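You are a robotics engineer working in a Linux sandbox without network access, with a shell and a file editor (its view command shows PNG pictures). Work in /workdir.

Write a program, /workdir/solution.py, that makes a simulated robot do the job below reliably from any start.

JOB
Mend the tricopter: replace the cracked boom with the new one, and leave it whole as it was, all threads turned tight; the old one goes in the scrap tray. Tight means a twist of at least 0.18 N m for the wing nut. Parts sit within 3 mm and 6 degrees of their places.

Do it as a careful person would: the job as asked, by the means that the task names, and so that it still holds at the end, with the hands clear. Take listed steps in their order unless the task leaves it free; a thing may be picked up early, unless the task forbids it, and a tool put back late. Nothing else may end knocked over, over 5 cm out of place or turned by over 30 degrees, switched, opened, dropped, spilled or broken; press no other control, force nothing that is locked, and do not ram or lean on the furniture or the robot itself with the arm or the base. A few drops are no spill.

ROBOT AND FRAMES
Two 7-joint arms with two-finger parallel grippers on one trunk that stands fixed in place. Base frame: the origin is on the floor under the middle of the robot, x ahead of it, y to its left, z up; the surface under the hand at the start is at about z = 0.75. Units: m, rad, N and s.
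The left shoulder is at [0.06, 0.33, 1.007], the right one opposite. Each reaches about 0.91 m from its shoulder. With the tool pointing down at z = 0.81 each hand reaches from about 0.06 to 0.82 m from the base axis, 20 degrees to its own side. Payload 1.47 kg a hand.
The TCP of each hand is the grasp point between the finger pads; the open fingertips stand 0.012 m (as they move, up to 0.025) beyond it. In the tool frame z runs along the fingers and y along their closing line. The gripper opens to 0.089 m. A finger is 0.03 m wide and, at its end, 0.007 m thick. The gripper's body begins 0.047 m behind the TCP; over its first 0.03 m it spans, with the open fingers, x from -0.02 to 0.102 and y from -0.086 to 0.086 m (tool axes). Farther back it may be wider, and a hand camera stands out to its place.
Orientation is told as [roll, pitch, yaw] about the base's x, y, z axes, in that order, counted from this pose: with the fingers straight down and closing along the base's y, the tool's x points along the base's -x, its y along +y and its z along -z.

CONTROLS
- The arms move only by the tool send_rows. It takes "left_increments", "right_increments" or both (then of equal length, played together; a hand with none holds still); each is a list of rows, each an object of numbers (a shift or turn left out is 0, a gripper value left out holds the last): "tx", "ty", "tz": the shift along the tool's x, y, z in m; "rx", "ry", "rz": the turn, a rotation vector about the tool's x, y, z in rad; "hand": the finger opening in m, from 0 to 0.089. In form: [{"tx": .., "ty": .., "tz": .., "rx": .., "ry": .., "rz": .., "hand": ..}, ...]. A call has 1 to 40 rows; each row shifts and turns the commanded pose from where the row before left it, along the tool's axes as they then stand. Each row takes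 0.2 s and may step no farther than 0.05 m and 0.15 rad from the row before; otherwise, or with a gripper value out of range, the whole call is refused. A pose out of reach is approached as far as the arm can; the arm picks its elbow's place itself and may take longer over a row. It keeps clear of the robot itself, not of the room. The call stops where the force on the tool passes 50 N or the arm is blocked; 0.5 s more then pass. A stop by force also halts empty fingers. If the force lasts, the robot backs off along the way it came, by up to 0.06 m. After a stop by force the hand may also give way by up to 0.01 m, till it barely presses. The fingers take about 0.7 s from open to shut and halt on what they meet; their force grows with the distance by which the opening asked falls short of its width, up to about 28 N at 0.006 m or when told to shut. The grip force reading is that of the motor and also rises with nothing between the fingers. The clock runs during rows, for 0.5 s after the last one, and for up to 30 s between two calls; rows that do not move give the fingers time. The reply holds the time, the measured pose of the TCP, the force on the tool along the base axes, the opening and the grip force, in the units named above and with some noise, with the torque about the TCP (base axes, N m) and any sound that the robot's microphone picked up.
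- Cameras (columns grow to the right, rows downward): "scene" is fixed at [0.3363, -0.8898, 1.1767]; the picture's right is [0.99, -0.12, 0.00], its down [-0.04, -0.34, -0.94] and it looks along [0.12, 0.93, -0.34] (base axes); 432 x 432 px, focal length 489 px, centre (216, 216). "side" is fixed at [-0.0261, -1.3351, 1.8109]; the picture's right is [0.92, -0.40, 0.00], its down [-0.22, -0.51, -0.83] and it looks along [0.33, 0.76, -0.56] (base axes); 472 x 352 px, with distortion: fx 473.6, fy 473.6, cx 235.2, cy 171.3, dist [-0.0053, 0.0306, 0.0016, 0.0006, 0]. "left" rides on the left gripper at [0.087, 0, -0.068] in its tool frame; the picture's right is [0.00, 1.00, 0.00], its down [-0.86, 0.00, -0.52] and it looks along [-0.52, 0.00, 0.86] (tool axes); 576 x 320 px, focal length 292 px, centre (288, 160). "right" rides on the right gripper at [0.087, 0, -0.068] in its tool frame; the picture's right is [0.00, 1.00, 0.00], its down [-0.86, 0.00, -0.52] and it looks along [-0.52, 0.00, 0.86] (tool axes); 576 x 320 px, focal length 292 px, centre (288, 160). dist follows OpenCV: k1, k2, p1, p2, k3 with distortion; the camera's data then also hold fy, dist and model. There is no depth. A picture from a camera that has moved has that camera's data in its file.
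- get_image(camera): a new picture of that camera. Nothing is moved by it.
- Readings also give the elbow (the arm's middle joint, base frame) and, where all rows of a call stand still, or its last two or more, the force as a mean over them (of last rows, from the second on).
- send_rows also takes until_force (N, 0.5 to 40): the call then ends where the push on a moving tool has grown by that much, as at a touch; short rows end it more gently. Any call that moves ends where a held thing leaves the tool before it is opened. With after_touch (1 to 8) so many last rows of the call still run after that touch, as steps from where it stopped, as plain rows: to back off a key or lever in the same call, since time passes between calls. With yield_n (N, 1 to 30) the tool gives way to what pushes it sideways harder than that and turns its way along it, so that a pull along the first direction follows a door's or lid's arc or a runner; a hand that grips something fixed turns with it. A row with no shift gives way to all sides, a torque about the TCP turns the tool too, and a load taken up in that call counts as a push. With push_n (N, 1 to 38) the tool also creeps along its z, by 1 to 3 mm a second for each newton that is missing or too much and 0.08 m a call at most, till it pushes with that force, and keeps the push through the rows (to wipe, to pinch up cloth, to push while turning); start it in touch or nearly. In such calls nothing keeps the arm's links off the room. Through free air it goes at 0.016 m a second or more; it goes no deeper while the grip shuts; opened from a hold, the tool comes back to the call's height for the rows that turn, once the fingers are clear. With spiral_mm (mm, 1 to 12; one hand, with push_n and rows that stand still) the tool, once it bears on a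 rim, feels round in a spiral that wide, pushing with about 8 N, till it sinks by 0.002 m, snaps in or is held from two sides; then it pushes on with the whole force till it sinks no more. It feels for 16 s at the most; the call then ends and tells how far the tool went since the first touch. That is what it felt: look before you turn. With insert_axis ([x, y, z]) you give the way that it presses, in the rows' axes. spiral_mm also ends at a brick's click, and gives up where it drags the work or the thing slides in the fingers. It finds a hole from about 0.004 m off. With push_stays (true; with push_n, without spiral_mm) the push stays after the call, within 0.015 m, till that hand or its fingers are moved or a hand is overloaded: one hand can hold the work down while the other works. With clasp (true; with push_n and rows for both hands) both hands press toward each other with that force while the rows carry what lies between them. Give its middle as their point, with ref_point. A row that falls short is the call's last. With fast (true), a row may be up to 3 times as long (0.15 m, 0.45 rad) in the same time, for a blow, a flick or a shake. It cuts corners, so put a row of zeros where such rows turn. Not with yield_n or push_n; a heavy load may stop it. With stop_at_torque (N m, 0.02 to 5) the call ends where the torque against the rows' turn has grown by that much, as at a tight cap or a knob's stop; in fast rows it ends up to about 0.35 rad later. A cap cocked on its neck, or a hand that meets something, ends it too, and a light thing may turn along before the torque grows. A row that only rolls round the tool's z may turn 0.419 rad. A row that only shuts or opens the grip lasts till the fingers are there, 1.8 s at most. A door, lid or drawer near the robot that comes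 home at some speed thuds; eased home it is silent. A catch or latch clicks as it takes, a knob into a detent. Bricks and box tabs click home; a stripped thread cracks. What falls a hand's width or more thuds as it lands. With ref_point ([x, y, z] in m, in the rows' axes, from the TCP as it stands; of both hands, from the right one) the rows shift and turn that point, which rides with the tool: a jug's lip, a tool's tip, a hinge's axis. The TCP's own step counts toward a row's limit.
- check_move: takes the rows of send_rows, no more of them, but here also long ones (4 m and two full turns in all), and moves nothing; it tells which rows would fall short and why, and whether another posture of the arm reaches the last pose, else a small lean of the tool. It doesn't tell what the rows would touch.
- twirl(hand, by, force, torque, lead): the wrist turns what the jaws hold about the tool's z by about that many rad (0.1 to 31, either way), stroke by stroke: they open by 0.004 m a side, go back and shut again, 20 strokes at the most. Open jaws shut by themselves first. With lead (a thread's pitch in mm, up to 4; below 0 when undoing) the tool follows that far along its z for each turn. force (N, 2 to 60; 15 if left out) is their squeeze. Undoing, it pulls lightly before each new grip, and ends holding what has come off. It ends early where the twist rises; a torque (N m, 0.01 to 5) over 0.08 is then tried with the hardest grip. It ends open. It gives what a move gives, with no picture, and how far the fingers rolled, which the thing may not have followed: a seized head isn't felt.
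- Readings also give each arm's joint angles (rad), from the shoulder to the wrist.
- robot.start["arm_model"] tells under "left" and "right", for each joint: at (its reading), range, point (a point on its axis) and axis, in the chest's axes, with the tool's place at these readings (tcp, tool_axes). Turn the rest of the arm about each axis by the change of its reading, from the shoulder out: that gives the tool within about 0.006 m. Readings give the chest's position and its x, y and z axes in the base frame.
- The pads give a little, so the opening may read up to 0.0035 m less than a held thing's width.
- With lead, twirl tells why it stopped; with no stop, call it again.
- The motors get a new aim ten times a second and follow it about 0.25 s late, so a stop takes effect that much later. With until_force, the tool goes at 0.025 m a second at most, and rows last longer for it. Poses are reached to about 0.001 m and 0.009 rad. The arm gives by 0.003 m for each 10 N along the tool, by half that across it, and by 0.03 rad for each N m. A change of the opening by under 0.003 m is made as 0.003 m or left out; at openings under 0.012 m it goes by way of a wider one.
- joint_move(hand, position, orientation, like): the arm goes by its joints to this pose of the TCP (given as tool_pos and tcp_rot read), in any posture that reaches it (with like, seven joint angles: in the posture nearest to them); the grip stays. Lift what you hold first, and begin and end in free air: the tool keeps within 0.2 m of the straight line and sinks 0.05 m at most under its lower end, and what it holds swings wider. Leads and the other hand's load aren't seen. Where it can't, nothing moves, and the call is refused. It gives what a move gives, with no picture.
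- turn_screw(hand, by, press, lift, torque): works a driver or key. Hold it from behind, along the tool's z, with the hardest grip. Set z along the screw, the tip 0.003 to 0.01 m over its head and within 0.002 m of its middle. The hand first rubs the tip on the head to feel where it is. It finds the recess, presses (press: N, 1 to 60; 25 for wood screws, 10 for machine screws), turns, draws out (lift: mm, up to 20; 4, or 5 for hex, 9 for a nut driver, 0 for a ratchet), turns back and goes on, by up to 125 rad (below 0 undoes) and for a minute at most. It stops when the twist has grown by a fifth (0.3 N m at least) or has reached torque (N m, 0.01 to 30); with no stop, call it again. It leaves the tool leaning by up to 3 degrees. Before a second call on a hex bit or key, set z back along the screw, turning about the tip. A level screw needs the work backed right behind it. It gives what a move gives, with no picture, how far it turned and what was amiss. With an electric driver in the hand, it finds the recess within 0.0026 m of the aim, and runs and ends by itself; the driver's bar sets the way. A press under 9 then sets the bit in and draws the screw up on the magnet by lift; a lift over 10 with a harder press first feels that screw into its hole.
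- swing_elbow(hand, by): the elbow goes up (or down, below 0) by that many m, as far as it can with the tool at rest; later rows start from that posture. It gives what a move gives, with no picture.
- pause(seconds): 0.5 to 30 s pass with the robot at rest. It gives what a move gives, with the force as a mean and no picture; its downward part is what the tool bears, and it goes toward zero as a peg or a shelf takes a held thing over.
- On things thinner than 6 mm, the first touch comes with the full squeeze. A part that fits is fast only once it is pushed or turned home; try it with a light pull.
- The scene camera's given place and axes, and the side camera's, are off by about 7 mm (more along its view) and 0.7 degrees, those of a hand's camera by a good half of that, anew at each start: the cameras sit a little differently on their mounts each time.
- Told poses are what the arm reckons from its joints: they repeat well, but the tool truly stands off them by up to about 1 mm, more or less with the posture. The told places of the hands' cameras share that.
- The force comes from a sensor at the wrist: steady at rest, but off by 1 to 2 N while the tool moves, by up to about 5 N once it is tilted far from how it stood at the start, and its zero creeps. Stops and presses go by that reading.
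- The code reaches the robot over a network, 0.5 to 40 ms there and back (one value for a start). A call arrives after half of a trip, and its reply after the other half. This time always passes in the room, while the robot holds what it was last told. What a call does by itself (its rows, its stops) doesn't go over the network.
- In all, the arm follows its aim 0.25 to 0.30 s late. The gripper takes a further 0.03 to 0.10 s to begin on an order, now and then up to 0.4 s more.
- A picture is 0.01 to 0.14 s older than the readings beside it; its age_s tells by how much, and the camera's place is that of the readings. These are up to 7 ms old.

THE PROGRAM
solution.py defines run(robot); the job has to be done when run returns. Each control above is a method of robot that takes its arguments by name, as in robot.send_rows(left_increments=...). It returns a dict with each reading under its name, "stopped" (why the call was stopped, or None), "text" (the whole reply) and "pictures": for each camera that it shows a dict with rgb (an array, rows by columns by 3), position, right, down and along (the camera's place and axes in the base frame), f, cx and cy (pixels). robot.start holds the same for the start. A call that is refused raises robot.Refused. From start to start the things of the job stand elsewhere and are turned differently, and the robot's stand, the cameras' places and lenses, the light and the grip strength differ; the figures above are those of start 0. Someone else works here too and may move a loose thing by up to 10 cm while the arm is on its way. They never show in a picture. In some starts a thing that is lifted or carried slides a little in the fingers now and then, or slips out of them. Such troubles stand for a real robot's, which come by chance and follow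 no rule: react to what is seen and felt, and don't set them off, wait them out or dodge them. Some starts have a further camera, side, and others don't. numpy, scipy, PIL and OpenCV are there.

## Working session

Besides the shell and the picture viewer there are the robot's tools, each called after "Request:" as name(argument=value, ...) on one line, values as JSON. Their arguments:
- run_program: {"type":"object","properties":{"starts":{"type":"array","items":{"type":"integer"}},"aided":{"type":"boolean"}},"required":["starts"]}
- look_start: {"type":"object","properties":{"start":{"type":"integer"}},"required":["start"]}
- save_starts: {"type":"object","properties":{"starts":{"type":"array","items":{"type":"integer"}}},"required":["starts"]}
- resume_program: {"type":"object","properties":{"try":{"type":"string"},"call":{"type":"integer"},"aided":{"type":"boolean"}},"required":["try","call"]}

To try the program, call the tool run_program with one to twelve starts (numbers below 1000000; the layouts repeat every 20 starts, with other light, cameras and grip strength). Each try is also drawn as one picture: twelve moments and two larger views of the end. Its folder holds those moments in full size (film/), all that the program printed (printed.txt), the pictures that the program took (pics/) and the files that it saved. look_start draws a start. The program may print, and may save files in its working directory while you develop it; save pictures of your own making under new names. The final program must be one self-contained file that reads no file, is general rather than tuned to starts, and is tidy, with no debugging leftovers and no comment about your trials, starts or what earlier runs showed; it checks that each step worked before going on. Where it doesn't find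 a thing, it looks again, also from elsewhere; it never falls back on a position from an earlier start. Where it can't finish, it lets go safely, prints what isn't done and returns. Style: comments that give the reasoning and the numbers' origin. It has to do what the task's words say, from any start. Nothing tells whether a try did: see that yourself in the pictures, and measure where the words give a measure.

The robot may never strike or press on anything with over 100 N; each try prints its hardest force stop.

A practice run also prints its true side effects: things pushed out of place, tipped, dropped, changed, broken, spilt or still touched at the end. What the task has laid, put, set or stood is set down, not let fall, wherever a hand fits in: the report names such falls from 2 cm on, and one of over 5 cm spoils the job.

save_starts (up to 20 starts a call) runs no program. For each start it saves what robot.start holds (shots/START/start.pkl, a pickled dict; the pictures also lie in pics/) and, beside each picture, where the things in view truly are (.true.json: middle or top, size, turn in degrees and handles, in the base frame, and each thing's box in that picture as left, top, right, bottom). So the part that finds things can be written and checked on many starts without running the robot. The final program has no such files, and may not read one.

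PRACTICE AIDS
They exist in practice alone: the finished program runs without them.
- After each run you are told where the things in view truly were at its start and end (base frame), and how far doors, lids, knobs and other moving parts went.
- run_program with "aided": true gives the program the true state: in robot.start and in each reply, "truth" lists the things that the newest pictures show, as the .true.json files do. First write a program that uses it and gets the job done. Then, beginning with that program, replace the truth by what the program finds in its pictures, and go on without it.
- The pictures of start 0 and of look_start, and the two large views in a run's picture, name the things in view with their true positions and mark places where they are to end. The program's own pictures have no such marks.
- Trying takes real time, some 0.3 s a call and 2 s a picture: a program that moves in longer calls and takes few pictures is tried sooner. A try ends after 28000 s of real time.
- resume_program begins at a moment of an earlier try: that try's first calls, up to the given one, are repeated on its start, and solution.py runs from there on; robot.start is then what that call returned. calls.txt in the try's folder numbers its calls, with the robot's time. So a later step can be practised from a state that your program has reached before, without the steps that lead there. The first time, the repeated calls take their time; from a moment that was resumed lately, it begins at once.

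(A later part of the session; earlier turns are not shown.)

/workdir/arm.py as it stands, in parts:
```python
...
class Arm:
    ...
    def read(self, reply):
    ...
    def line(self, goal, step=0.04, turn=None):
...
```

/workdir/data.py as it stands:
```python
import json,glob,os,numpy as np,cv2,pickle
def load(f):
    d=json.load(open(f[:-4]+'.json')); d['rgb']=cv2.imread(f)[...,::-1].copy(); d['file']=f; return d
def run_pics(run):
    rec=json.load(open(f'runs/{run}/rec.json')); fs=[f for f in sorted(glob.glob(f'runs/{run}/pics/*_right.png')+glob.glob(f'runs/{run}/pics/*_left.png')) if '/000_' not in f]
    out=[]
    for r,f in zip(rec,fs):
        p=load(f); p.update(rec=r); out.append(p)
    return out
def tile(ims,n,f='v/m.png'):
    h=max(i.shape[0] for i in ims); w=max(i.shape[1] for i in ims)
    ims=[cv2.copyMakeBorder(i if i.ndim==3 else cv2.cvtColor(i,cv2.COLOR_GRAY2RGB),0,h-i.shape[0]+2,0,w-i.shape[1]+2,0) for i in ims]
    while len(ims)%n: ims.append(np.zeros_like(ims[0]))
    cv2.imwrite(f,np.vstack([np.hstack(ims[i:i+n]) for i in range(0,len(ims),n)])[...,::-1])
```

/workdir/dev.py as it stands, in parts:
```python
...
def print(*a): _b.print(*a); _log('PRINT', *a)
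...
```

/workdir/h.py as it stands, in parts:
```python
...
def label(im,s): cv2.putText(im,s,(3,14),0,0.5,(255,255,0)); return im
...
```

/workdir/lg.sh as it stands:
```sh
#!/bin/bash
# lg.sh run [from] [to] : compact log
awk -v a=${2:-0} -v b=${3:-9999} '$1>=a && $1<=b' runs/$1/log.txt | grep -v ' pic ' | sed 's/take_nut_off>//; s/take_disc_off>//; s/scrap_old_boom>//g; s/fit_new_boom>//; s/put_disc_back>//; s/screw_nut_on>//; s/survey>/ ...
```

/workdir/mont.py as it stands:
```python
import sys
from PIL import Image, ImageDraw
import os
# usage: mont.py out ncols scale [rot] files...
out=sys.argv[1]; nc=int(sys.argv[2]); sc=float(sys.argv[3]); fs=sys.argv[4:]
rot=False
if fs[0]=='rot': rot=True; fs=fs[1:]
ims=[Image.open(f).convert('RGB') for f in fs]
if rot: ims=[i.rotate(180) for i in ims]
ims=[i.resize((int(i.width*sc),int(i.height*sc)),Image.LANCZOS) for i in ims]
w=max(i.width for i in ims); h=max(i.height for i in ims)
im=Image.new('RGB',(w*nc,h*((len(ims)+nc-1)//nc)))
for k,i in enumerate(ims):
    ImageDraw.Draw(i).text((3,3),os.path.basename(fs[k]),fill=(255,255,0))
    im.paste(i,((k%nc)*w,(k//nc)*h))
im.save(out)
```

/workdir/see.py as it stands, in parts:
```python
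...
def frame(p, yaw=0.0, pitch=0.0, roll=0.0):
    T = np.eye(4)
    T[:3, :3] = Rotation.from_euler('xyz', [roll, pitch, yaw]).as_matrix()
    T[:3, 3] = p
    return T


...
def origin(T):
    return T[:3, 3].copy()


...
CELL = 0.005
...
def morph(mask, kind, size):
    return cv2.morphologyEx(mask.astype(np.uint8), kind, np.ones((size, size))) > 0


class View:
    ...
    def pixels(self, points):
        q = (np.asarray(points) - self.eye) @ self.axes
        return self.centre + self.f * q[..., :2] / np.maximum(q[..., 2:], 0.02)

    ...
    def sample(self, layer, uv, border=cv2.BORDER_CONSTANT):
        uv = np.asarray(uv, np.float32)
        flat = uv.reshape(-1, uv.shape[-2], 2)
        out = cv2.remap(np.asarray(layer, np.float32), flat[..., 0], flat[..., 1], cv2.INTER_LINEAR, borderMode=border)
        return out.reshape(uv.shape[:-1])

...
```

```bash
cd /workdir && W=220 ./lg.sh 019_start2 | head -20; W=140 ./lg.sh 019_start11 215 | cut -c1-140
```

```text
 1 2 l feel_table>withdraw 10 p [0.3835,0.2449,1.0572] y 0.403 q7 -2.243 F [0.0,-0.2,0.3] T 0.0 g 0.0888 STOP stopped in row 5 (left hand): the arm wa
 1 2 PRINT Trying again: the hand was stopped: stopped in row 5 (left hand): the arm was blocked; the commanded pose is now the measured one
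 4 5 l feel_table>withdraw 7 p [0.3856,0.2598,1.0547] y 0.455 q7 -2.257 F [0.3,-0.3,0.2] T 0.01 g 0.0888 STOP stopped in row 2 (left hand): the arm wa
 4 5 PRINT Trying again: the hand was stopped: stopped in row 2 (left hand): the arm was blocked (forearm on something outside); the commanded pose is now the measured one
 6 7 PRINT Not done: find the parts; take the wing nut off; take the clamp disc off; lay the cracked boom in the scrap tray; fit the new boom; put the clamp disc back; screw the wing nut tight; check the tricopter
 7 10 l withdraw 7 p [0.4015,0.4722,1.0235] y 1.25 q7 -2.009 F [-0.2,-0.6,0.3] T 0.0 g 0.0888 STOP stopped in row 7 (left hand): the arm wa
 7 10 PRINT Trying again: the hand was stopped: stopped in row 7 (left hand): the arm was blocked; the commanded pose is now the measured one
 10 13 l withdraw 3 p [0.4041,0.4778,1.0226] y 1.475 q7 -1.819 F [-1.2,-0.7,-0.3] T -0.04 g 0.0888 STOP stopped in row 3 (left hand): the arm wa
 10 13 PRINT Trying again: the hand was stopped: stopped in row 3 (left hand): the arm was blocked (forearm on something outside); the commanded pose is now the measured one
 13 17 r withdraw 9 p [0.4017,-0.4954,1.0197] y -1.194 q7 -1.873 F [0.2,0.1,-0.1] T 0.0 g 0.0888 
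215 338 r put_disc_back 1 p [0.7027,-0.0878,0.7926] y 3.014 q7 0.442 F [0.3,0.1,0.26] T 0.02 g 0.0749 
216 340 r over_hub 5 p [0.7021,-0.0876,0.8547] y 3.014 q7 0.447 F [0.1,-0.4,-0.2] T 0.01 g 0.0749 
217 340 r over_hub 1 p [0.7021,-0.0874,0.8546] y 3.014 q7 0.447 F [0.28,-0.13,-0.03] T 0.01 g 0.0749 
218 340 hub [ 0.7037 -0.0876 0.7497] -76.3 err [-0.1 0.1] 0.7 tilt 0 z [0.75,0.788]
218 340 spy clamp disc (([ 0.7033,-0.088 , 0.7677]),-37.0,(1.0)) err [-0.7 0. ] 1.0 tilt 0 z [0.768,0.78]
219 343 r start_nut>fetch 6 p [0.5299,-0.2185,0.855] y -2.901 q7 -0.033 F [0.6,-0.1,-0.1] T 0.01 g 0.03 
221 344 spy wing nut (([ 0.5298,-0.2201, 0.7497]),-165.8,(1.0)) err [-0.2 -0.1] 1.2 tilt 0 z [0.75,0.771]
222 346 r start_nut>fetch 2 p [0.5283,-0.2195,0.8264] y -2.901 q7 -0.04 F [0.2,0.0,-0.1] T 0.02 g 0.03 
223 346 r start_nut>fetch 1 p [0.5304,-0.2202,0.8264] y -2.892 q7 -0.042 F [0.3,0.4,0.1] T 0.02 g 0.03 
224 349 r start_nut>fetch 9 p [0.5306,-0.2199,0.787] y -2.892 q7 -0.051 F [0.3,-0.1,-0.4] T 0.01 g 0.03 
225 349 spy wing nut (([ 0.529 ,-0.2206, 0.7497]),-165.8,(1.0)) err [-1. -0.6] 1.2 tilt 0 z [0.75,0.771]
226 349 r start_nut>fetch 1 p [0.5291,-0.2207,0.7863] y -2.892 q7 -0.052 F [0.2,-0.1,0.2] T 0.01 g 0.03 
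227 351 r start_nut>fetch 1 p [0.5293,-0.2204,0.7875] y -2.892 q7 -0.059 F [0.21,0.11,1.88] T 0.01 g 0.0041 
227 351 inside wing nut [ 0.1368 0. -37.7594] -6.483528991463317e-17
228 353 r start_nut>lift 8 p [0.5288,-0.221,0.8422] y -2.892 q7 -0.044 F [-0.3,-0.1,-0.3] T 0.02 g 0.0041 
229 356 r start_nut>over_hub 13 p [0.7031,-0.0866,0.8425] y -1.211 q7 -1.492 F [0.2,-0.1,0.4] T 0.02 g 0.0041 
231 357 hub [ 0.7044 -0.0882 0.7497] -76.8 err [ 0.7 -0.5] 0.2 tilt 0 z [0.75,0.788]
232 358 r start_nut 3 p [0.7042,-0.0879,0.8313] y -1.213 q7 -1.492 F [0.2,0.2,0.0] T 0.01 g 0.0041 
233 359 r start_nut 4 p [0.704,-0.0877,0.8314] y -1.213 q7 -1.492 F [0.33,0.1,0.05] T 0.0 g 0.0041 
234 362 r start_nut 15 p [0.7041,-0.0877,0.8244] y -1.213 q7 -1.491 F [0.6,0.3,-0.5] T 0.03 g 0.0041 STOP stopped in row 10 (right hand): th
235 365 r start_nut 12 p [0.7029,-0.0881,0.8223] y 1.932 q7 1.443 F [0.7,0.3,0.7] T 0.02 g 0.0041 
236 367 r start_nut>nut_holds 9 p [0.7039,-0.088,0.8272] y 1.936 q7 1.442 F [-0.17,-0.08,-2.51] T 0.02 g 0.0041 
237 370 r regrip 11 p [0.7038,-0.0871,0.8244] y -1.206 q7 -1.497 F [0.2,-0.1,0.3] T 0.02 g 0.0449 
239 372 r regrip 1 p [0.7037,-0.0875,0.8243] y -1.208 q7 -1.497 F [-0.13,-0.16,0.21] T 0.01 g 0.0041 
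240 373 r screw_nut_on 2 p [0.704,-0.0874,0.8242] y -1.208 q7 -1.496 F [-0.6,0.0,9.8] T 0.01 g 0.0041 
241 375 r screw_nut_on 8 p [0.7046,-0.0895,0.8236] y 1.938 q7 1.435 F [-2.1,-2.5,10.4] T 0.04 g 0.0041 
242 378 r regrip 12 p [0.7038,-0.0875,0.8248] y -1.206 q7 -1.497 F [0.3,0.0,0.3] T 0.02 g 0.0449 
243 379 r regrip 1 p [0.7037,-0.0874,0.8247] y -1.206 q7 -1.497 F [0.48,-0.03,0.2] T 0.01 g 0.0041 
244 380 r screw_nut_on 2 p [0.7036,-0.0875,0.8246] y -1.206 q7 -1.497 F [-3.1,-0.5,12.2] T 0.0 g 0.0041 
245 382 r screw_nut_on 8 p [0.7037,-0.0877,0.8238] y 1.939 q7 1.435 F [-2.7,-1.5,11.8] T 0.05 g 0.0041 
246 386 r regrip 12 p [0.7044,-0.0876,0.8235] y -1.209 q7 -1.497 F [0.2,-0.4,-0.2] T 0.02 g 0.0449 
247 387 r regrip 1 p [0.7039,-0.0876,0.8232] y -1.211 q7 -1.497 F [0.03,-0.01,0.04] T 0.0 g 0.0041 
248 388 r screw_nut_on 2 p [0.7038,-0.0878,0.8228] y -1.211 q7 -1.496 F [0.1,0.5,9.4] T 0.01 g 0.0041 
249 390 r screw_nut_on 8 p [0.7042,-0.0882,0.8227] y 1.935 q7 1.436 F [0.1,-0.8,9.0] T 0.04 g 0.0041 
250 393 r regrip 12 p [0.7039,-0.0878,0.8229] y -1.208 q7 -1.496 F [0.0,0.2,0.3] T 0.0 g 0.0449 
252 395 r regrip 1 p [0.7036,-0.0876,0.8231] y -1.209 q7 -1.497 F [-0.06,-0.04,0.19] T 0.02 g 0.0041 
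253 396 r screw_nut_on 2 p [0.7037,-0.0876,0.823] y -1.21 q7 -1.494 F [-2.0,-0.4,12.1] T 0.01 g 0.0041 
254 398 r screw_nut_on 8 p [0.704,-0.0883,0.8225] y 1.939 q7 1.419 F [-2.8,-1.2,11.4] T 0.04 g 0.0041 
255 401 r regrip 12 p [0.7037,-0.0874,0.8228] y -1.208 q7 -1.494 F [0.3,0.0,0.5] T 0.02 g 0.0449 
256 402 r regrip 1 p [0.7037,-0.0875,0.8226] y -1.208 q7 -1.494 F [0.18,-0.07,0.33] T 0.02 g 0.0041 
257 403 r screw_nut_on 2 p [0.7035,-0.0877,0.8225] y -1.208 q7 -1.492 F [-0.7,-0.5,11.9] T 0.02 g 0.0041 
258 405 r screw_nut_on 8 p [0.704,-0.0884,0.8218] y 1.937 q7 1.422 F [-2.3,-1.3,10.7] T 0.05 g 0.0041 
259 409 r regrip 12 p [0.7042,-0.0876,0.8218] y -1.201 q7 -1.515 F [0.4,0.4,-0.1] T 0.03 g 0.0449 
260 410 r regrip 1 p [0.7041,-0.088,0.8223] y -1.206 q7 -1.511 F [0.9,0.09,0.63] T 0.03 g 0.0041 
261 411 r screw_nut_on 2 p [0.7039,-0.088,0.8223] y -1.206 q7 -1.51 F [-1.0,-1.4,12.3] T 0.05 g 0.0041 
262 413 r screw_nut_on 8 p [0.7039,-0.0879,0.8218] y 1.935 q7 1.414 F [1.3,0.0,11.2] T 0.05 g 0.0041 
263 417 r regrip 12 p [0.704,-0.0875,0.8211] y -1.206 q7 -1.504 F [0.2,0.1,0.2] T 0.02 g 0.0449 
265 418 r regrip 1 p [0.7041,-0.0874,0.8211] y -1.206 q7 -1.503 F [0.33,-0.08,0.18] T 0.02 g 0.0041 
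266 419 r screw_nut_on 2 p [0.7039,-0.0875,0.8211] y -1.208 q7 -1.501 F [0.5,0.1,10.1] T 0.03 g 0.0041 
267 421 r screw_nut_on 8 p [0.7039,-0.0881,0.8204] y 1.939 q7 1.412 F [-1.1,-1.6,11.2] T 0.05 g 0.0041 
268 425 r regrip 12 p [0.7041,-0.0884,0.8215] y -1.206 q7 -1.517 F [0.1,0.0,0.3] T 0.02 g 0.0449 
269 426 r regrip 1 p [0.7038,-0.088,0.8208] y -1.206 q7 -1.517 F [-0.43,-0.15,0.49] T 0.01 g 0.0041 
270 427 r screw_nut_on 2 p [0.7038,-0.088,0.8208] y -1.206 q7 -1.515 F [-2.8,-1.6,12.7] T 0.04 g 0.0041 
271 429 r screw_nut_on 8 p [0.7036,-0.0876,0.8203] y 1.936 q7 1.407 F [-1.2,0.0,10.5] T 0.05 g 0.0041 
272 432 r regrip 12 p [0.7035,-0.0874,0.82] y -1.204 q7 -1.525 F [0.7,0.1,0.0] T 0.01 g 0.0449 
273 433 r regrip 1 p [0.7038,-0.0877,0.8204] y -1.206 q7 -1.525 F [0.37,0.14,0.07] T 0.01 g 0.0041 
274 434 r screw_nut_on 2 p [0.7037,-0.0878,0.8204] y -1.206 q7 -1.524 F [-1.1,-0.6,11.1] T 0.01 g 0.0041 
275 437 r screw_nut_on 8 p [0.7036,-0.0877,0.8199] y 1.936 q7 1.412 F [-0.2,0.1,10.2] T 0.05 g 0.0041 
276 440 r regrip 12 p [0.7033,-0.0876,0.8202] y -1.206 q7 -1.517 F [0.5,-0.2,0.3] T 0.01 g 0.0449 
278 441 r regrip 1 p [0.7033,-0.0879,0.82] y -1.208 q7 -1.517 F [0.2,-0.21,0.46] T 0.03 g 0.0041 
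279 443 r bear 7 p [0.7035,-0.0878,0.8199] y -1.207 q7 -1.515 F [-4.1,-2.29,18.45] T 0.03 g 0.0041 
280 445 r bear 4 p [0.7035,-0.0878,0.8199] y -1.207 q7 -1.515 F [-3.55,-1.29,19.15] T 0.03 g 0.0041 
281 446 r bear 4 p [0.7034,-0.0878,0.8199] y -1.208 q7 -1.513 F [-0.71,-0.02,17.95] T 0.03 g 0.0041 
282 447 r bear 4 p [0.7034,-0.0878,0.8199] y -1.208 q7 -1.513 F [-1.46,-0.32,19.25] T 0.03 g 0.0041 
283 453 r screw_nut_on 25 p [0.7037,-0.0878,0.8187] y 1.939 q7 1.395 F [0.6,-0.1,18.4] T 0.04 g 0.0041 
284 457 r regrip 13 p [0.7036,-0.0876,0.8191] y -1.206 q7 -1.527 F [0.3,-0.6,0.2] T 0.02 g 0.0449 
285 458 r regrip 1 p [0.7038,-0.0875,0.8195] y -1.204 q7 -1.527 F [0.27,0.08,0.3] T 0.04 g 0.0041 
286 460 r bear 8 p [0.7032,-0.0878,0.8196] y -1.204 q7 -1.525 F [-1.19,-0.85,21.11] T 0.04 g 0.0041 
287 465 r screw_nut_on 25 p [0.7034,-0.088,0.8181] y 1.937 q7 1.388 F [0.6,0.5,20.0] T 0.12 g 0.0041 
288 469 r regrip 13 p [0.7044,-0.0874,0.8198] y -1.209 q7 -1.529 F [0.4,-0.2,0.2] T 0.03 g 0.0449 
289 470 r regrip 1 p [0.704,-0.0873,0.8196] y -1.208 q7 -1.531 F [0.6,-0.36,0.93] T 0.09 g 0.0041 
290 472 r bear 7 p [0.7035,-0.0875,0.8196] y -1.208 q7 -1.529 F [2.23,0.16,20.43] T 0.08 g 0.0041 
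291 473 r screw_nut_on 25 p [0.7032,-0.0876,0.8193] y -1.449 q7 -1.302 F [0.0,-0.8,1.1] T -0.04 g 0.0041 STOP stopped in row 3 (right hand):
292 476 r tighten>bear 8 p [0.7028,-0.0877,0.8192] y -1.447 q7 -1.302 F [-5.45,-1.84,24.66] T 0.0 g 0.0041 
293 477 r tighten>bear 4 p [0.7027,-0.0878,0.8192] y -1.447 q7 -1.302 F [-0.91,0.04,21.99] T -0.01 g 0.0041 
294 478 r screw_nut_on 23 p [0.7023,-0.0878,0.819] y -1.478 q7 -1.272 F [-0.4,-0.9,1.6] T -0.05 g 0.0041 STOP stopped in row 2 (right hand):
295 480 r tighten>bear 8 p [0.7022,-0.0878,0.8189] y -1.477 q7 -1.271 F [-1.68,-0.2,22.26] T -0.02 g 0.0043 
296 481 r tighten>bear 4 p [0.7022,-0.0878,0.8189] y -1.477 q7 -1.271 F [-1.6,-0.17,22.33] T -0.01 g 0.0043 
297 482 r screw_nut_on 23 p [0.7019,-0.0879,0.8187] y -1.498 q7 -1.251 F [-0.5,0.3,0.9] T -0.07 g 0.0043 STOP stopped in row 2 (right hand):
298 484 r tighten>bear 8 p [0.7015,-0.088,0.8185] y -1.496 q7 -1.248 F [-0.89,0.18,20.59] T -0.01 g 0.0043 
299 485 r screw_nut_on 22 p [0.7015,-0.0884,0.8183] y -1.518 q7 -1.23 F [-0.7,-0.8,1.9] T -0.06 g 0.0043 STOP stopped in row 2 (right hand):
300 487 r tighten>bear 8 p [0.7012,-0.0883,0.8182] y -1.517 q7 -1.223 F [-2.22,-1.23,21.29] T -0.02 g 0.0043 
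301 488 r tighten>bear 4 p [0.7011,-0.0884,0.8182] y -1.517 q7 -1.223 F [0.25,-0.2,21.67] T -0.03 g 0.0043 
302 489 r screw_nut_on 22 p [0.7006,-0.0887,0.8182] y -1.538 q7 -1.206 F [-0.6,-1.3,2.6] T -0.08 g 0.0048 STOP stopped in row 2 (right hand)
303 492 r tighten>bear 8 p [0.7002,-0.0887,0.818] y -1.534 q7 -1.204 F [-4.52,-1.52,22.78] T -0.03 g 0.0048 
304 493 r tighten>bear 4 p [0.7001,-0.0887,0.818] y -1.534 q7 -1.204 F [-1.27,-0.23,21.38] T -0.01 g 0.0048 
305 494 r screw_nut_on 22 p [0.6996,-0.0883,0.8176] y -1.553 q7 -1.189 F [-1.0,-0.2,1.3] T -0.09 g 0.0048 STOP stopped in row 2 (right hand)
306 496 r tighten>bear 8 p [0.6993,-0.0884,0.8175] y -1.548 q7 -1.183 F [-3.14,0.29,21.63] T -0.02 g 0.0048 
307 497 r tighten>bear 4 p [0.6992,-0.0884,0.8175] y -1.548 q7 -1.183 F [0.13,1.5,20.27] T -0.02 g 0.0048 
308 498 r screw_nut_on 22 p [0.6993,-0.0889,0.8172] y -1.557 q7 -1.182 F [0.3,-1.0,1.4] T -0.03 g 0.0048 STOP stopped in row 2 (right hand):
309 500 r tighten>bear 8 p [0.699,-0.0889,0.8171] y -1.557 q7 -1.173 F [-2.77,-1.44,22.13] T -0.04 g 0.0053 
310 501 r tighten>bear 4 p [0.6989,-0.0889,0.8171] y -1.557 q7 -1.173 F [1.23,0.24,20.88] T -0.04 g 0.0053 
311 502 r screw_nut_on 22 p [0.6983,-0.0888,0.8174] y -1.576 q7 -1.157 F [-1.4,-0.6,2.3] T -0.06 g 0.0053 STOP stopped in row 2 (right hand)
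312 504 r tighten>bear 8 p [0.698,-0.0889,0.8174] y -1.574 q7 -1.152 F [-4.37,-0.04,24.04] T -0.06 g 0.0053 
313 506 r tighten>bear 4 p [0.698,-0.0889,0.8174] y -1.574 q7 -1.15 F [-1.14,0.59,22.06] T -0.05 g 0.0053 
314 506 r screw_nut_on 22 p [0.6979,-0.0893,0.8175] y -1.583 q7 -1.147 F [-0.2,-1.6,2.2] T -0.02 g 0.0053 STOP stopped in row 2 (right hand)
315 509 r tighten>bear 8 p [0.6974,-0.0894,0.8174] y -1.581 q7 -1.138 F [-0.38,-0.75,21.92] T -0.04 g 0.0055 
316 510 r screw_nut_on 22 p [0.697,-0.0892,0.8176] y -1.592 q7 -1.133 F [-0.3,-0.4,1.7] T -0.01 g 0.0053 STOP stopped in row 2 (right hand):
317 512 r tighten>bear 8 p [0.6967,-0.0892,0.8172] y -1.59 q7 -1.126 F [-4.45,-1.3,23.46] T -0.04 g 0.0055 
318 513 r tighten>bear 4 p [0.6966,-0.0892,0.8172] y -1.59 q7 -1.124 F [-0.93,0.17,22.15] T -0.03 g 0.0055 
319 514 r screw_nut_on 22 p [0.6962,-0.0896,0.8173] y -1.602 q7 -1.115 F [0.4,0.0,1.6] T -0.05 g 0.0055 STOP stopped in row 2 (right hand): 
320 516 r tighten>bear 8 p [0.6958,-0.0894,0.8173] y -1.601 q7 -1.107 F [-1.5,-0.72,21.21] T -0.03 g 0.0055 
321 517 r screw_nut_on 22 p [0.6957,-0.0896,0.8175] y -1.62 q7 -1.093 F [0.1,-1.1,2.3] T -0.1 g 0.0055 STOP stopped in row 2 (right hand): t
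322 519 r tighten>bear 8 p [0.6951,-0.0894,0.8175] y -1.613 q7 -1.087 F [-0.66,0.58,21.77] T -0.14 g 0.0055 
323 520 r screw_nut_on 22 p [0.6946,-0.0897,0.8177] y -1.637 q7 -1.065 F [-1.2,-0.7,2.4] T -0.09 g 0.0055 STOP stopped in row 2 (right hand)
324 522 r tighten>bear 8 p [0.6944,-0.0896,0.8175] y -1.635 q7 -1.052 F [-4.94,-0.85,23.51] T -0.18 g 0.006 
325 523 r tighten>bear 4 p [0.6943,-0.0896,0.8175] y -1.634 q7 -1.052 F [-2.68,-0.65,22.9] T -0.11 g 0.006 
326 524 r tighten>bear 4 p [0.6943,-0.0896,0.8175] y -1.634 q7 -1.054 F [-0.38,0.97,20.88] T -0.12 g 0.006 
327 525 r screw_nut_on 21 p [0.6938,-0.0898,0.8177] y -1.651 q7 -1.045 F [-0.2,-0.4,2.1] T -0.06 g 0.006 STOP stopped in row 2 (right hand):
328 528 r tighten>bear 8 p [0.6934,-0.0898,0.8176] y -1.649 q7 -1.033 F [-2.56,-0.99,22.59] T -0.06 g 0.006 
329 529 r tighten>bear 4 p [0.6934,-0.0898,0.8176] y -1.649 q7 -1.033 F [-0.3,0.57,20.82] T -0.06 g 0.006 
330 530 r screw_nut_on 21 p [0.6932,-0.0903,0.8175] y -1.663 q7 -1.026 F [0.5,-0.3,2.0] T -0.04 g 0.006 STOP stopped in row 2 (right hand): 
331 532 r tighten>bear 8 p [0.6927,-0.0904,0.8173] y -1.66 q7 -1.016 F [-2.94,-1.1,22.3] T -0.1 g 0.006 
332 533 r tighten>bear 4 p [0.6927,-0.0904,0.8174] y -1.66 q7 -1.016 F [-1.2,-1.14,21.78] T -0.05 g 0.006 
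333 534 r screw_nut_on 21 p [0.6919,-0.0904,0.8176] y -1.679 q7 -1.004 F [-0.4,0.1,1.2] T -0.02 g 0.006 STOP stopped in row 2 (right hand): 
334 536 r tighten>bear 8 p [0.6917,-0.0904,0.8175] y -1.674 q7 -0.995 F [-5.89,-1.21,23.25] T -0.05 g 0.0065 
335 538 r tighten>bear 4 p [0.6916,-0.0905,0.8175] y -1.674 q7 -0.995 F [-1.85,0.34,20.82] T -0.03 g 0.0065 
336 539 r tighten>bear 4 p [0.6916,-0.0905,0.8175] y -1.674 q7 -0.995 F [-0.52,0.21,21.45] T -0.06 g 0.0065 
337 540 r screw_nut_on 21 p [0.6917,-0.0909,0.8178] y -1.693 q7 -0.986 F [0.0,-0.6,1.6] T -0.04 g 0.0065 STOP stopped in row 2 (right hand):
338 542 r tighten>bear 8 p [0.6911,-0.0911,0.8177] y -1.688 q7 -0.974 F [1.04,-1.22,21.4] T -0.03 g 0.0065 
339 543 r screw_nut_on 21 p [0.691,-0.0908,0.818] y -1.717 q7 -0.951 F [-0.5,0.1,2.0] T -0.13 g 0.0065 STOP stopped in row 2 (right hand): t
340 545 r tighten>bear 8 p [0.6907,-0.091,0.8178] y -1.707 q7 -0.944 F [-2.53,-0.22,23.25] T -0.14 g 0.0065 
341 546 r tighten>bear 4 p [0.6906,-0.091,0.8178] y -1.707 q7 -0.944 F [0.33,0.21,21.3] T -0.12 g 0.0065 
342 547 r screw_nut_on 21 p [0.6906,-0.0913,0.8178] y -1.747 q7 -0.913 F [0.3,-0.3,1.0] T 0.0 g 0.0065 STOP stopped in row 2 (right hand): t
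343 549 r tighten>bear 8 p [0.6901,-0.0913,0.8177] y -1.742 q7 -0.901 F [-0.83,-1.46,21.85] T 0.01 g 0.0067 
344 550 r screw_nut_on 21 p [0.6902,-0.0918,0.8178] y -1.775 q7 -0.878 F [-0.5,-0.6,2.3] T -0.11 g 0.0067 STOP stopped in row 2 (right hand)
345 552 r tighten>bear 8 p [0.6895,-0.0919,0.8177] y -1.77 q7 -0.862 F [-1.13,-1.06,22.04] T -0.11 g 0.0067 
346 553 r screw_nut_on 20 p [0.6896,-0.092,0.8178] y -1.821 q7 -0.829 F [-0.3,0.1,1.3] T -0.1 g 0.0067 STOP stopped in row 2 (right hand): t
347 555 r tighten>bear 8 p [0.6894,-0.0921,0.8177] y -1.815 q7 -0.815 F [-1.16,-1.13,21.89] T 0.0 g 0.0072 
348 556 r screw_nut_on 20 p [0.6891,-0.0915,0.8178] y -1.878 q7 -0.77 F [-0.2,1.4,0.4] T 0.01 g 0.0067 STOP stopped in row 3 (right hand): t
349 558 r tighten>bear 8 p [0.689,-0.0917,0.8177] y -1.871 q7 -0.757 F [-2.33,1.02,21.52] T -0.03 g 0.0072 
350 560 r tighten>bear 4 p [0.6891,-0.0915,0.8176] y -1.871 q7 -0.757 F [-2.86,0.73,22.88] T -0.01 g 0.0072 
351 561 r tighten>bear 4 p [0.6891,-0.0915,0.8176] y -1.871 q7 -0.756 F [-0.2,1.14,20.93] T 0.01 g 0.0072 
352 562 r screw_nut_on 20 p [0.6893,-0.0925,0.8176] y -1.939 q7 -0.7 F [-0.7,-0.2,1.5] T -0.01 g 0.0067 STOP stopped in row 3 (right hand): 
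353 564 r tighten>bear 8 p [0.6889,-0.0926,0.8175] y -1.93 q7 -0.691 F [-1.46,-2.46,22.36] T -0.04 g 0.0072 
354 565 r tighten>bear 4 p [0.6888,-0.0926,0.8175] y -1.929 q7 -0.693 F [0.03,-1.3,21.87] T -0.01 g 0.0072 
355 566 r screw_nut_on 19 p [0.6888,-0.093,0.8177] y -2.009 q7 -0.649 F [-0.1,0.0,0.6] T 0.01 g 0.0067 STOP stopped in row 3 (right hand): t
356 568 r tighten>bear 8 p [0.6883,-0.0932,0.8171] y -2.0 q7 -0.637 F [-2.52,-1.33,22.36] T -0.01 g 0.0072 
357 570 r tighten>bear 4 p [0.6882,-0.0932,0.817] y -1.998 q7 -0.637 F [-0.45,-1.23,21.82] T 0.04 g 0.0072 
358 571 r screw_nut_on 19 p [0.6886,-0.0942,0.8176] y -2.054 q7 -0.599 F [-2.1,-1.3,3.7] T 0.11 g 0.0067 STOP stopped in row 2 (right hand):
359 573 r tighten>bear 8 p [0.6879,-0.0944,0.8173] y -2.047 q7 -0.585 F [0.09,-2.86,22.32] T 0.07 g 0.0067 
360 574 r tighten>bear 4 p [0.6879,-0.0946,0.817] y -2.046 q7 -0.586 F [1.74,-1.69,21.54] T 0.08 g 0.0072 
361 575 r tighten 3 p [0.6882,-0.0949,0.8169] y -2.1 q7 -0.557 F [2.65,-1.88,20.17] T 0.22 g 0.0072 
362 576 r tighten 3 p [0.6884,-0.0954,0.8169] y -2.166 q7 -0.515 F [0.99,-2.99,21.06] T 0.3 g 0.0077 
363 578 r tighten 3 p [0.6884,-0.0958,0.8169] y -2.225 q7 -0.476 F [2.84,-2.81,20.3] T 0.33 g 0.0079 
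364 579 r tighten 6 p [0.7036,-0.0874,0.8173] y -2.218 q7 -0.489 F [-1.3,-0.6,0.5] T 0.19 g 0.0065 
365 580 r tighten 1 p [0.704,-0.0873,0.8177] y -2.223 q7 -0.471 F [0.2,-0.24,0.33] T 0.05 g 0.0449 
366 582 r inspect>over_hub 4 p [0.7034,-0.0876,0.874] y -2.223 q7 -0.469 F [0.2,-0.3,0.2] T 0.05 g 0.0449 
367 584 r inspect>over_hub 6 p [0.704,-0.0874,0.884] y -2.782 q7 -0.042 F [0.6,0.0,0.7] T 0.02 g 0.0449 
369 584 spy hub (([ 0.715 ,-0.08 , 0.7497]),-52.7,(1.0)) err [-1.6 -1. ] 2.3 tilt 0 z [0.75,0.788]
370 585 r inspect>over_hub 1 p [0.7145,-0.0798,0.885] y -2.782 q7 -0.031 F [0.4,-0.4,0.4] T 0.02 g 0.0449 
371 585 hub [ 0.7162 -0.0793 0.7497] -53.7 err [-0.4 -0.3] 1.3 tilt 0 z [0.75,0.788]
371 585 PRINT The tricopter is mended.
372 586 l withdraw 1 p [0.402,0.4951,1.0206] y 2.77 q7 -0.757 F [0.2,0.0,-0.2] T 0.0 g 0.036 
373 587 r withdraw 1 p [0.7145,-0.0796,0.8847] y -2.782 q7 -0.031 F [0.22,-0.12,0.15] T 0.02 g 0.0449 
374 591 r withdraw 14 p [0.4008,-0.494,1.018] y 2.723 q7 0.148 F [0.5,0.2,0.2] T 0.02 g 0.0449 
```

View /workdir/runs/019_start2/film.png

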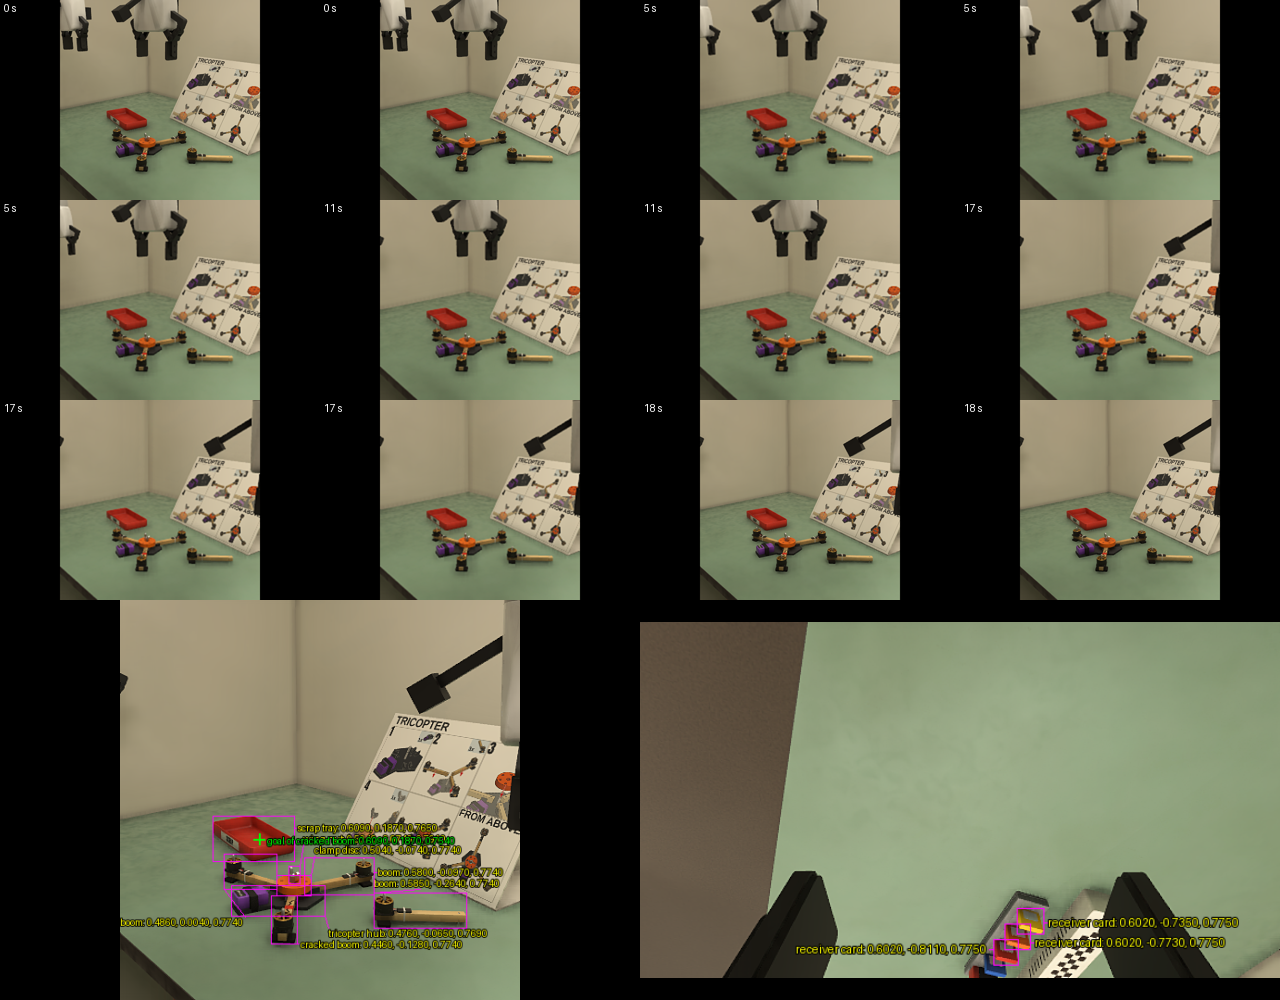

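```bash
cd /workdir && ls shots/*/pics/*side.png | tr '\n' ' '; python3 mont.py v/m.png 5 0.62 $(for i in 0 1 2 3 4 5 6 7 8 9 10 11 12 13 14 15 16 17 18 19; do ls shots/$i/pics/*scene.png; done)
```

```text
shots/0/pics/000_side.png shots/1/pics/000_side.png shots/10/pics/000_side.png shots/11/pics/000_side.png shots/12/pics/000_side.png shots/13/pics/000_side.png shots/14/pics/000_side.png shots/15/pics/000_side.png shots/16/pics/000_side.png shots/17/pics/000_side.png shots/18/pics/000_side.png shots/19/pics/000_side.png shots/2/pics/000_side.png shots/3/pics/000_side.png shots/4/pics/000_side.png shots/5/pics/000_side.png shots/6/pics/000_side.png shots/7/pics/000_side.png shots/8/pics/000_side.png shots/9/pics/000_side.png 
```

View /workdir/v/m.png

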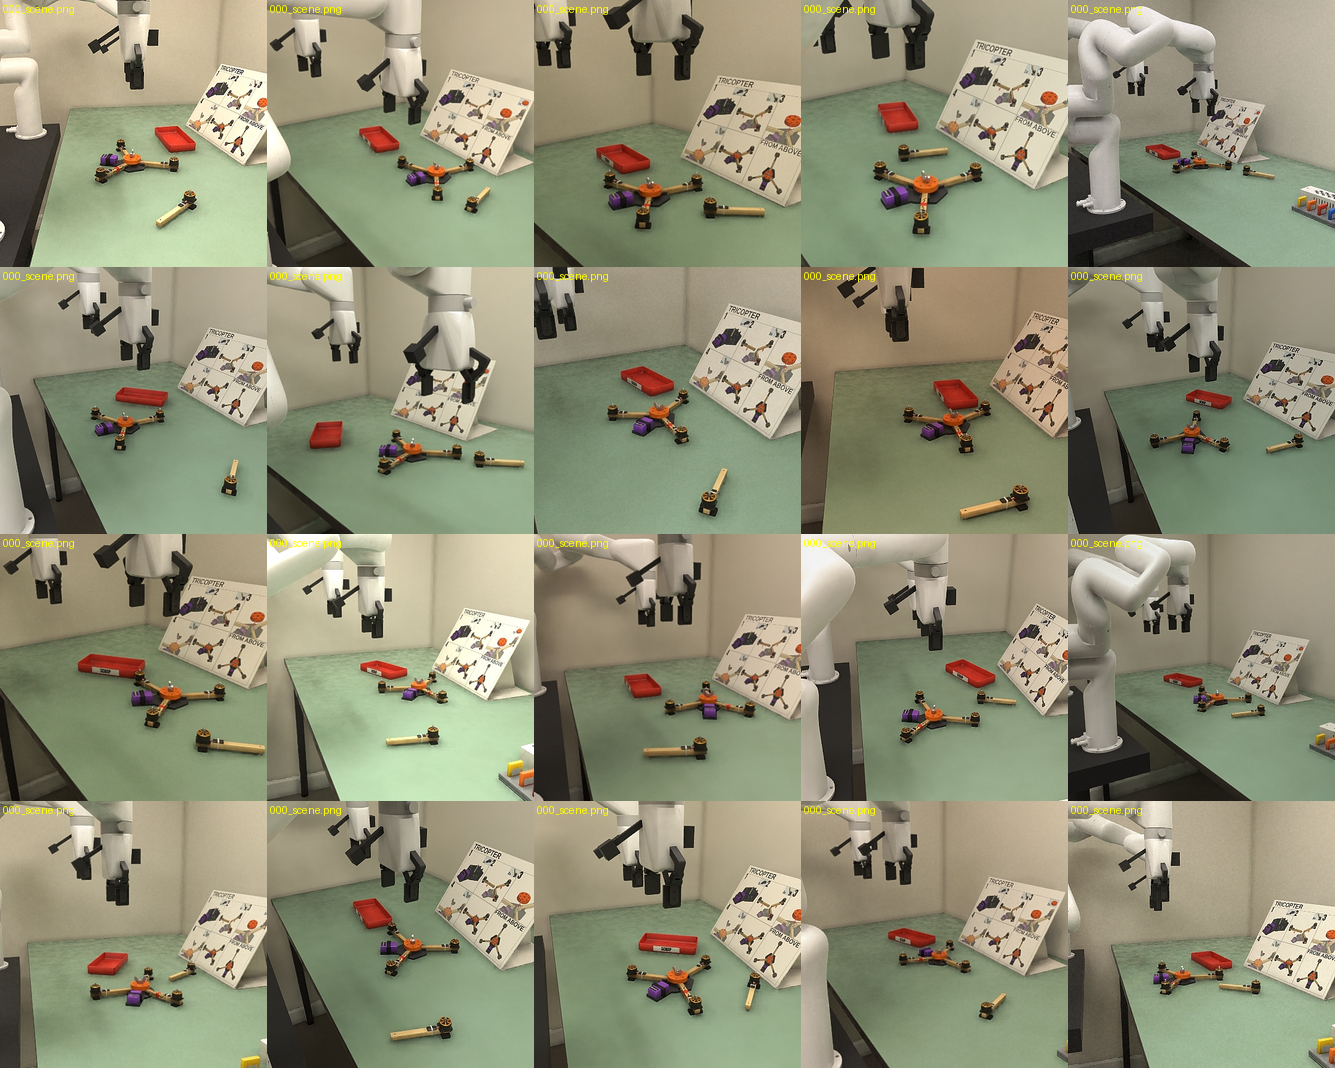

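```bash
cd /workdir && cat > w1.py <<'E'
exec(open('h.py').read())
ims=[]
for i in range(20):
    S=pickle.load(open(f'shots/{i}/start.pkl','rb')); out=[]
    G=np.stack(np.meshgrid(np.arange(0.0,1.3,CELL),np.arange(-0.9,1.2,CELL),[0.75],indexing='ij'),-1)[:,:,0]
    row=[]
    for cam in ('side','scene'):
        p=S['pictures'][cam]; v=View(p,np.zeros(6),0.089)
        uv=v.pixels(G).astype(np.float32); im=cv2.remap(p['rgb'],uv[...,0],uv[...,1],cv2.INTER_LINEAR)
        t=morph(v.sample(v.table,uv)>0.5,cv2.MORPH_OPEN,5)
        ys=[G[0,np.nonzero(t[int(x/CELL)])[0].max(),1] if t[int(x/CELL)].any() else np.nan for x in (0.35,0.5,0.65)]
        out.append(np.round(ys,2))
        if cam=='side': ims.append(label(np.ascontiguousarray(cv2.resize(im[::-1,::-1],None,fx=0.6,fy=0.6)),str(i)))
    print(i,*out)
tile(ims,5)
E
python3 w1.py; python3 mont.py v/n.png 3 1 shots/{2,6,16}/pics/000_side.png
```

```text
0 [0.62 0.47 0.67] [0.68 0.69 0.68]
1 [0.52 0.52 0.52] [0.27 0.58 0.58]
2 [0.54 0.55 0.55] [0.29 0.54 0.54]
3 [0.64 0.64 0.64] [0.07 0.46 0.63]
4 [0.17 0.26 0.34] [0.27 0.59 0.59]
5 [0.58 0.63 0.5 ] [0.64 0.65 0.65]
6 [0.55 0.55 0.55] [0.24 0.42 0.51]
7 [0.63 0.23 0.27] [0.4  0.68 0.68]
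8 [0.47 0.51 0.38] [0.51 0.52 0.52]
9 [0.58 0.65 0.65] [0.64 0.64 0.65]
10 [0.38 0.43 0.32] [0.35 0.45 0.45]
11 [0.58 0.58 0.57] [0.65 0.65 0.65]
12 [0.15 0.11 0.26] [0.54 0.54 0.54]
13 [0.68 0.68 0.68] [0.73 0.73 0.67]
14 [0.06 0.26 0.55] [0.4  0.55 0.56]
15 [0.26 0.38 0.47] [0.69 0.69 0.69]
16 [0.24 0.31 0.41] [0.6 0.6 0.6]
17 [0.7 0.7 0.7] [0.68 0.68 0.68]
18 [0.68 0.67 0.67] [0.7  0.7  0.71]
19 [0.46 0.04 0.47] [0.52 0.52 0.53]
```

View /workdir/v/n.png

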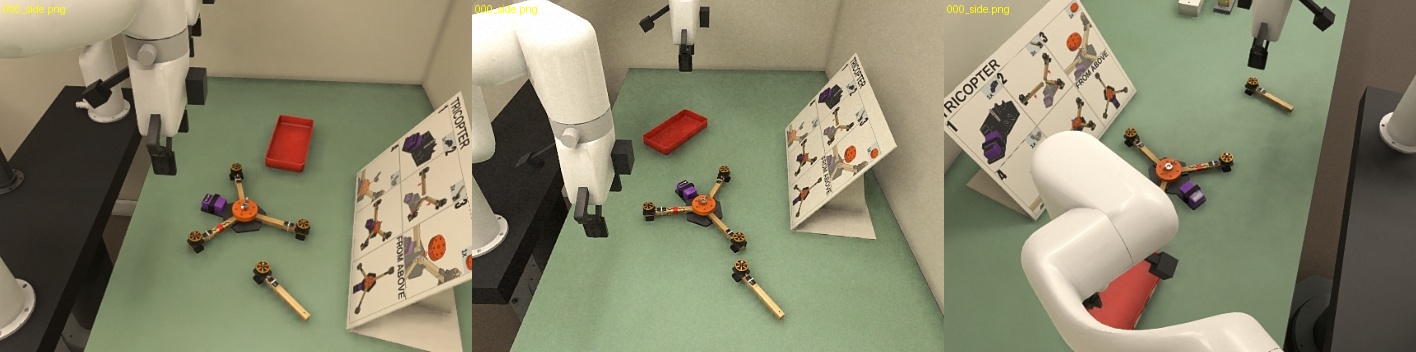

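```bash
cd /workdir && cat > e12.py <<'E'

def run(robot):
    arm = Arm(robot, 'left')
    def show(tag, o):
        arm.read(o)
        print(tag, 'p', o['left_tool_pos'], 'y', o['left_tcp_rot'][2], 'E', o['left_elbow'], 'q', np.round(o['left_joint angles'], 2).tolist(), (o['stopped'] or '')[:60])
    def mv(tag, p, yaw, step=0.04):
        show(tag, robot.send_rows(left_increments=arm.line(frame(p, yaw), step)))
    show('start', robot.pause(seconds=0.5))
    show('still', robot.send_rows(left_increments=[{}] * 10))
    p = origin(arm.aim)
    mv('1cm', p + (0, 0.01, 0), 0)
    mv('1cm slow', p + (0, 0.02, 0), 0, 0.001)
    mv('4cm', p + (0, 0.06, 0), 0)
    mv('4cm', p + (0, 0.10, 0), 0)
    mv('8cm', p + (0, 0.18, 0), 0)
    show('lift', robot.swing_elbow(hand='left', by=0.3))
    mv('back', (0.34, 0.28, 1.02), 0)
    show('lift', robot.swing_elbow(hand='left', by=0.3))
    mv('fwd', (0.5, 0.1, 0.87), 0)
    show('lift', robot.swing_elbow(hand='left', by=0.3))
    mv('turn', (0.5, 0.1, 0.87), 1.5)
    mv('turn', (0.5, 0.1, 0.87), 3.0)
    mv('turn', (0.5, 0.1, 0.87), 4.5)
    show('lift', robot.swing_elbow(hand='left', by=0.3))
    mv('down', (0.5, 0.1, 0.82), 4.5, 0.005)
    mv('up', (0.5, 0.1, 0.87), 4.5, 0.005)
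    mv('out', (0.62, 0.15, 0.87), 4.5, 0.025)
    show('lift', robot.swing_elbow(hand='left', by=0.3))
    q = robot.pause(seconds=0.5)['left_joint angles']
    for like, pos in (([1.0, -0.5, 0, 1.9, 0, 1.3, 0], [0.33, 0.25, 1.05]), ([0.3, 0.3, 0.6, 1.5, -0.2, 1.3, 0], [0.55, 0.1, 0.9]), ([0.0, 0.3, 1.0, 1.9, -0.3, 1.3, 0], [0.36, 0.22, 1.02])):
        o = robot.joint_move(hand='left', position=pos, orientation=[0, 0, 3.0], like=like); show('joint', o); arm.aim = arm.pose
        mv(' then', np.add(pos, (0.02, 0, 0)), 3.0)
        mv(' then', np.add(pos, (0.02, 0, 0)), 2.0)
    print(np.round(robot.start['arm_model']['left']['point'], 3).tolist(), np.round(robot.start['arm_model']['left']['axis'], 2).tolist(), robot.start['arm_model']['left']['at'])
E
cat see.py arm.py e12.py > solution.py
```

```text
(no output)
```

Request:
run_program(starts=[17], aided=true)

```text
start 17: the program ran to its end; ended at 50 s after 30 calls; force stops 0; side effects: none; picture: runs/020_start17/film.png
truly, at the start (base frame, m): tricopter hub middle [0.481, -0.093, 0.769], turned -65.0 degrees; boom middle [0.662, -0.209, 0.774], turned 45.0 degrees; boom middle [0.58, -0.047, 0.774], turned 25.0 degrees; boom middle [0.443, -0.035, 0.774], turned 145.0 degrees; clamp disc middle [0.508, -0.081, 0.774], turned -65.0 degrees; wing nut middle [0.508, -0.081, 0.791], turned -65.0 degrees; cracked boom middle [0.501, -0.16, 0.774], turned -95.0 degrees; tri scrap top [0.581, 0.153, 0.754], turned -33.0 degrees; scrap tray middle [0.581, 0.153, 0.765], turned -33.0 degrees
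truly, at the end (base frame, m): tricopter hub middle [0.481, -0.093, 0.769], turned -65.0 degrees; boom middle [0.662, -0.209, 0.774], turned 45.0 degrees; boom middle [0.58, -0.047, 0.774], turned 25.0 degrees; boom middle [0.443, -0.035, 0.774], turned 145.0 degrees; clamp disc middle [0.508, -0.081, 0.774], turned -65.0 degrees; wing nut middle [0.508, -0.081, 0.791], turned -65.0 degrees; cracked boom middle [0.501, -0.16, 0.774], turned -95.0 degrees; tri scrap top [0.581, 0.153, 0.754], turned -33.0 degrees; scrap tray middle [0.581, 0.153, 0.765], turned -33.0 degrees
94] 
fwd p [0.4992, 0.0994, 0.8695] y 0.004 E [0.162, 0.285, 1.2829] q [0.35, 0.21, 0.14, 2.08, -0.04, 0.85, -2.63] 
lift p [0.4991, 0.0994, 0.8694] y 0.004 E [0.162, 0.285, 1.2829] q [0.35, 0.21, 0.14, 2.09, -0.04, 0.85, -2.63] 
turn p [0.4998, 0.0999, 0.87] y 1.507 E [0.159, 0.2789, 1.2831] q [0.47, 0.2, 0.02, 2.08, -0.0, 0.85, -1.15] 
turn p [0.5003, 0.1, 0.8697] y 3.004 E [0.156, 0.2729, 1.283] q [0.58, 0.21, -0.1, 2.08, 0.03, 0.86, 0.32] 
turn p [0.4998, 0.0997, 0.8698] y -1.78 E [0.1522, 0.2669, 1.2828] q [0.71, 0.21, -0.23, 2.08, 0.06, 0.85, 1.8] 
lift p [0.4996, 0.0999, 0.8697] y -1.785 E [0.1522, 0.2669, 1.2828] q [0.7, 0.21, -0.23, 2.08, 0.06, 0.85, 1.79] 
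down p [0.4994, 0.0999, 0.8192] y -1.783 E [0.1701, 0.2481, 1.2708] q [0.74, 0.3, -0.27, 2.12, 0.12, 0.72, 1.75] 
up p [0.4993, 0.0998, 0.8699] y -1.785 E [0.151, 0.2651, 1.2831] q [0.75, 0.21, -0.28, 2.09, 0.08, 0.85, 1.78] 
out p [0.6192, 0.1501, 0.8703] y -1.784 E [0.2261, 0.2449, 1.2391] q [0.56, 0.5, -0.3, 1.67, 0.17, 1.0, 1.56] 
lift p [0.6192, 0.1503, 0.8694] y -1.784 E [0.2261, 0.2449, 1.2391] q [0.56, 0.5, -0.3, 1.67, 0.17, 1.0, 1.56] 
joint p [0.3299, 0.2501, 1.0502] y 3.0 E [-0.0489, 0.444, 1.2601] q [0.71, -0.72, -0.3, 2.39, -0.2, 1.46, 0.37] 
 then p [0.3506, 0.25, 1.0494] y 3.002 E [-0.0341, 0.434, 1.2698] q [0.71, -0.65, -0.33, 2.34, -0.2, 1.43, 0.34] 
 then p [0.35, 0.2491, 1.05] y 1.995 E [-0.008, 0.477, 1.2558] q [0.98, -0.73, -0.5, 2.34, -0.33, 1.48, -0.52] 
joint p [0.5499, 0.0997, 0.8997] y 2.998 E [0.1938, 0.2929, 1.2701] q [0.15, 0.32, 0.32, 1.85, -0.12, 0.99, 0.38] 
 then p [0.57, 0.1006, 0.9002] y 2.997 E [0.2091, 0.2911, 1.2618] q [0.16, 0.37, 0.3, 1.77, -0.13, 1.02, 0.36] 
 then p [0.57, 0.1007, 0.9004] y 2.004 E [0.2139, 0.3022, 1.2599] q [0.04, 0.39, 0.44, 1.77, -0.19, 1.02, -0.59] 
joint p [0.3596, 0.2197, 1.0204] y 2.998 E [-0.052, 0.335, 1.2829] q [0.13, -0.56, 0.18, 2.39, 0.1, 1.3, 0.11] 
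 then p [0.3809, 0.2201, 1.0201] y 3.0 E [-0.0289, 0.3309, 1.2909] q [0.12, -0.48, 0.18, 2.33, 0.08, 1.29, 0.11] 
 then p [0.3808, 0.2205, 1.0196] y 2.0 E [-0.0231, 0.3548, 1.292] q [0.31, -0.47, 0.02, 2.34, 0.0, 1.28, -0.82] 
[[0.06, 0.33, 0.0], [0.06, 0.33, 0.0], [0.033, 0.354, 0.291], [0.078, 0.328, 0.297], [0.382, 0.158, 0.25], [0.382, 0.158, 0.25], [0.448, 0.12, 0.153]] [[0.0, 0.0, -1.0], [0.65, 0.76, 0.0], [0.09, -0.08, -0.99], [0.49, 0.87, -0.02], [-0.81, 0.46, 0.35], [0.49, 0.87, 0.0], [-0.0, 0.0, 1.0]] [0.71017, -0.12339, -0.20351, 2.04971, -0.0267, 1.21161, -2.62044]
```

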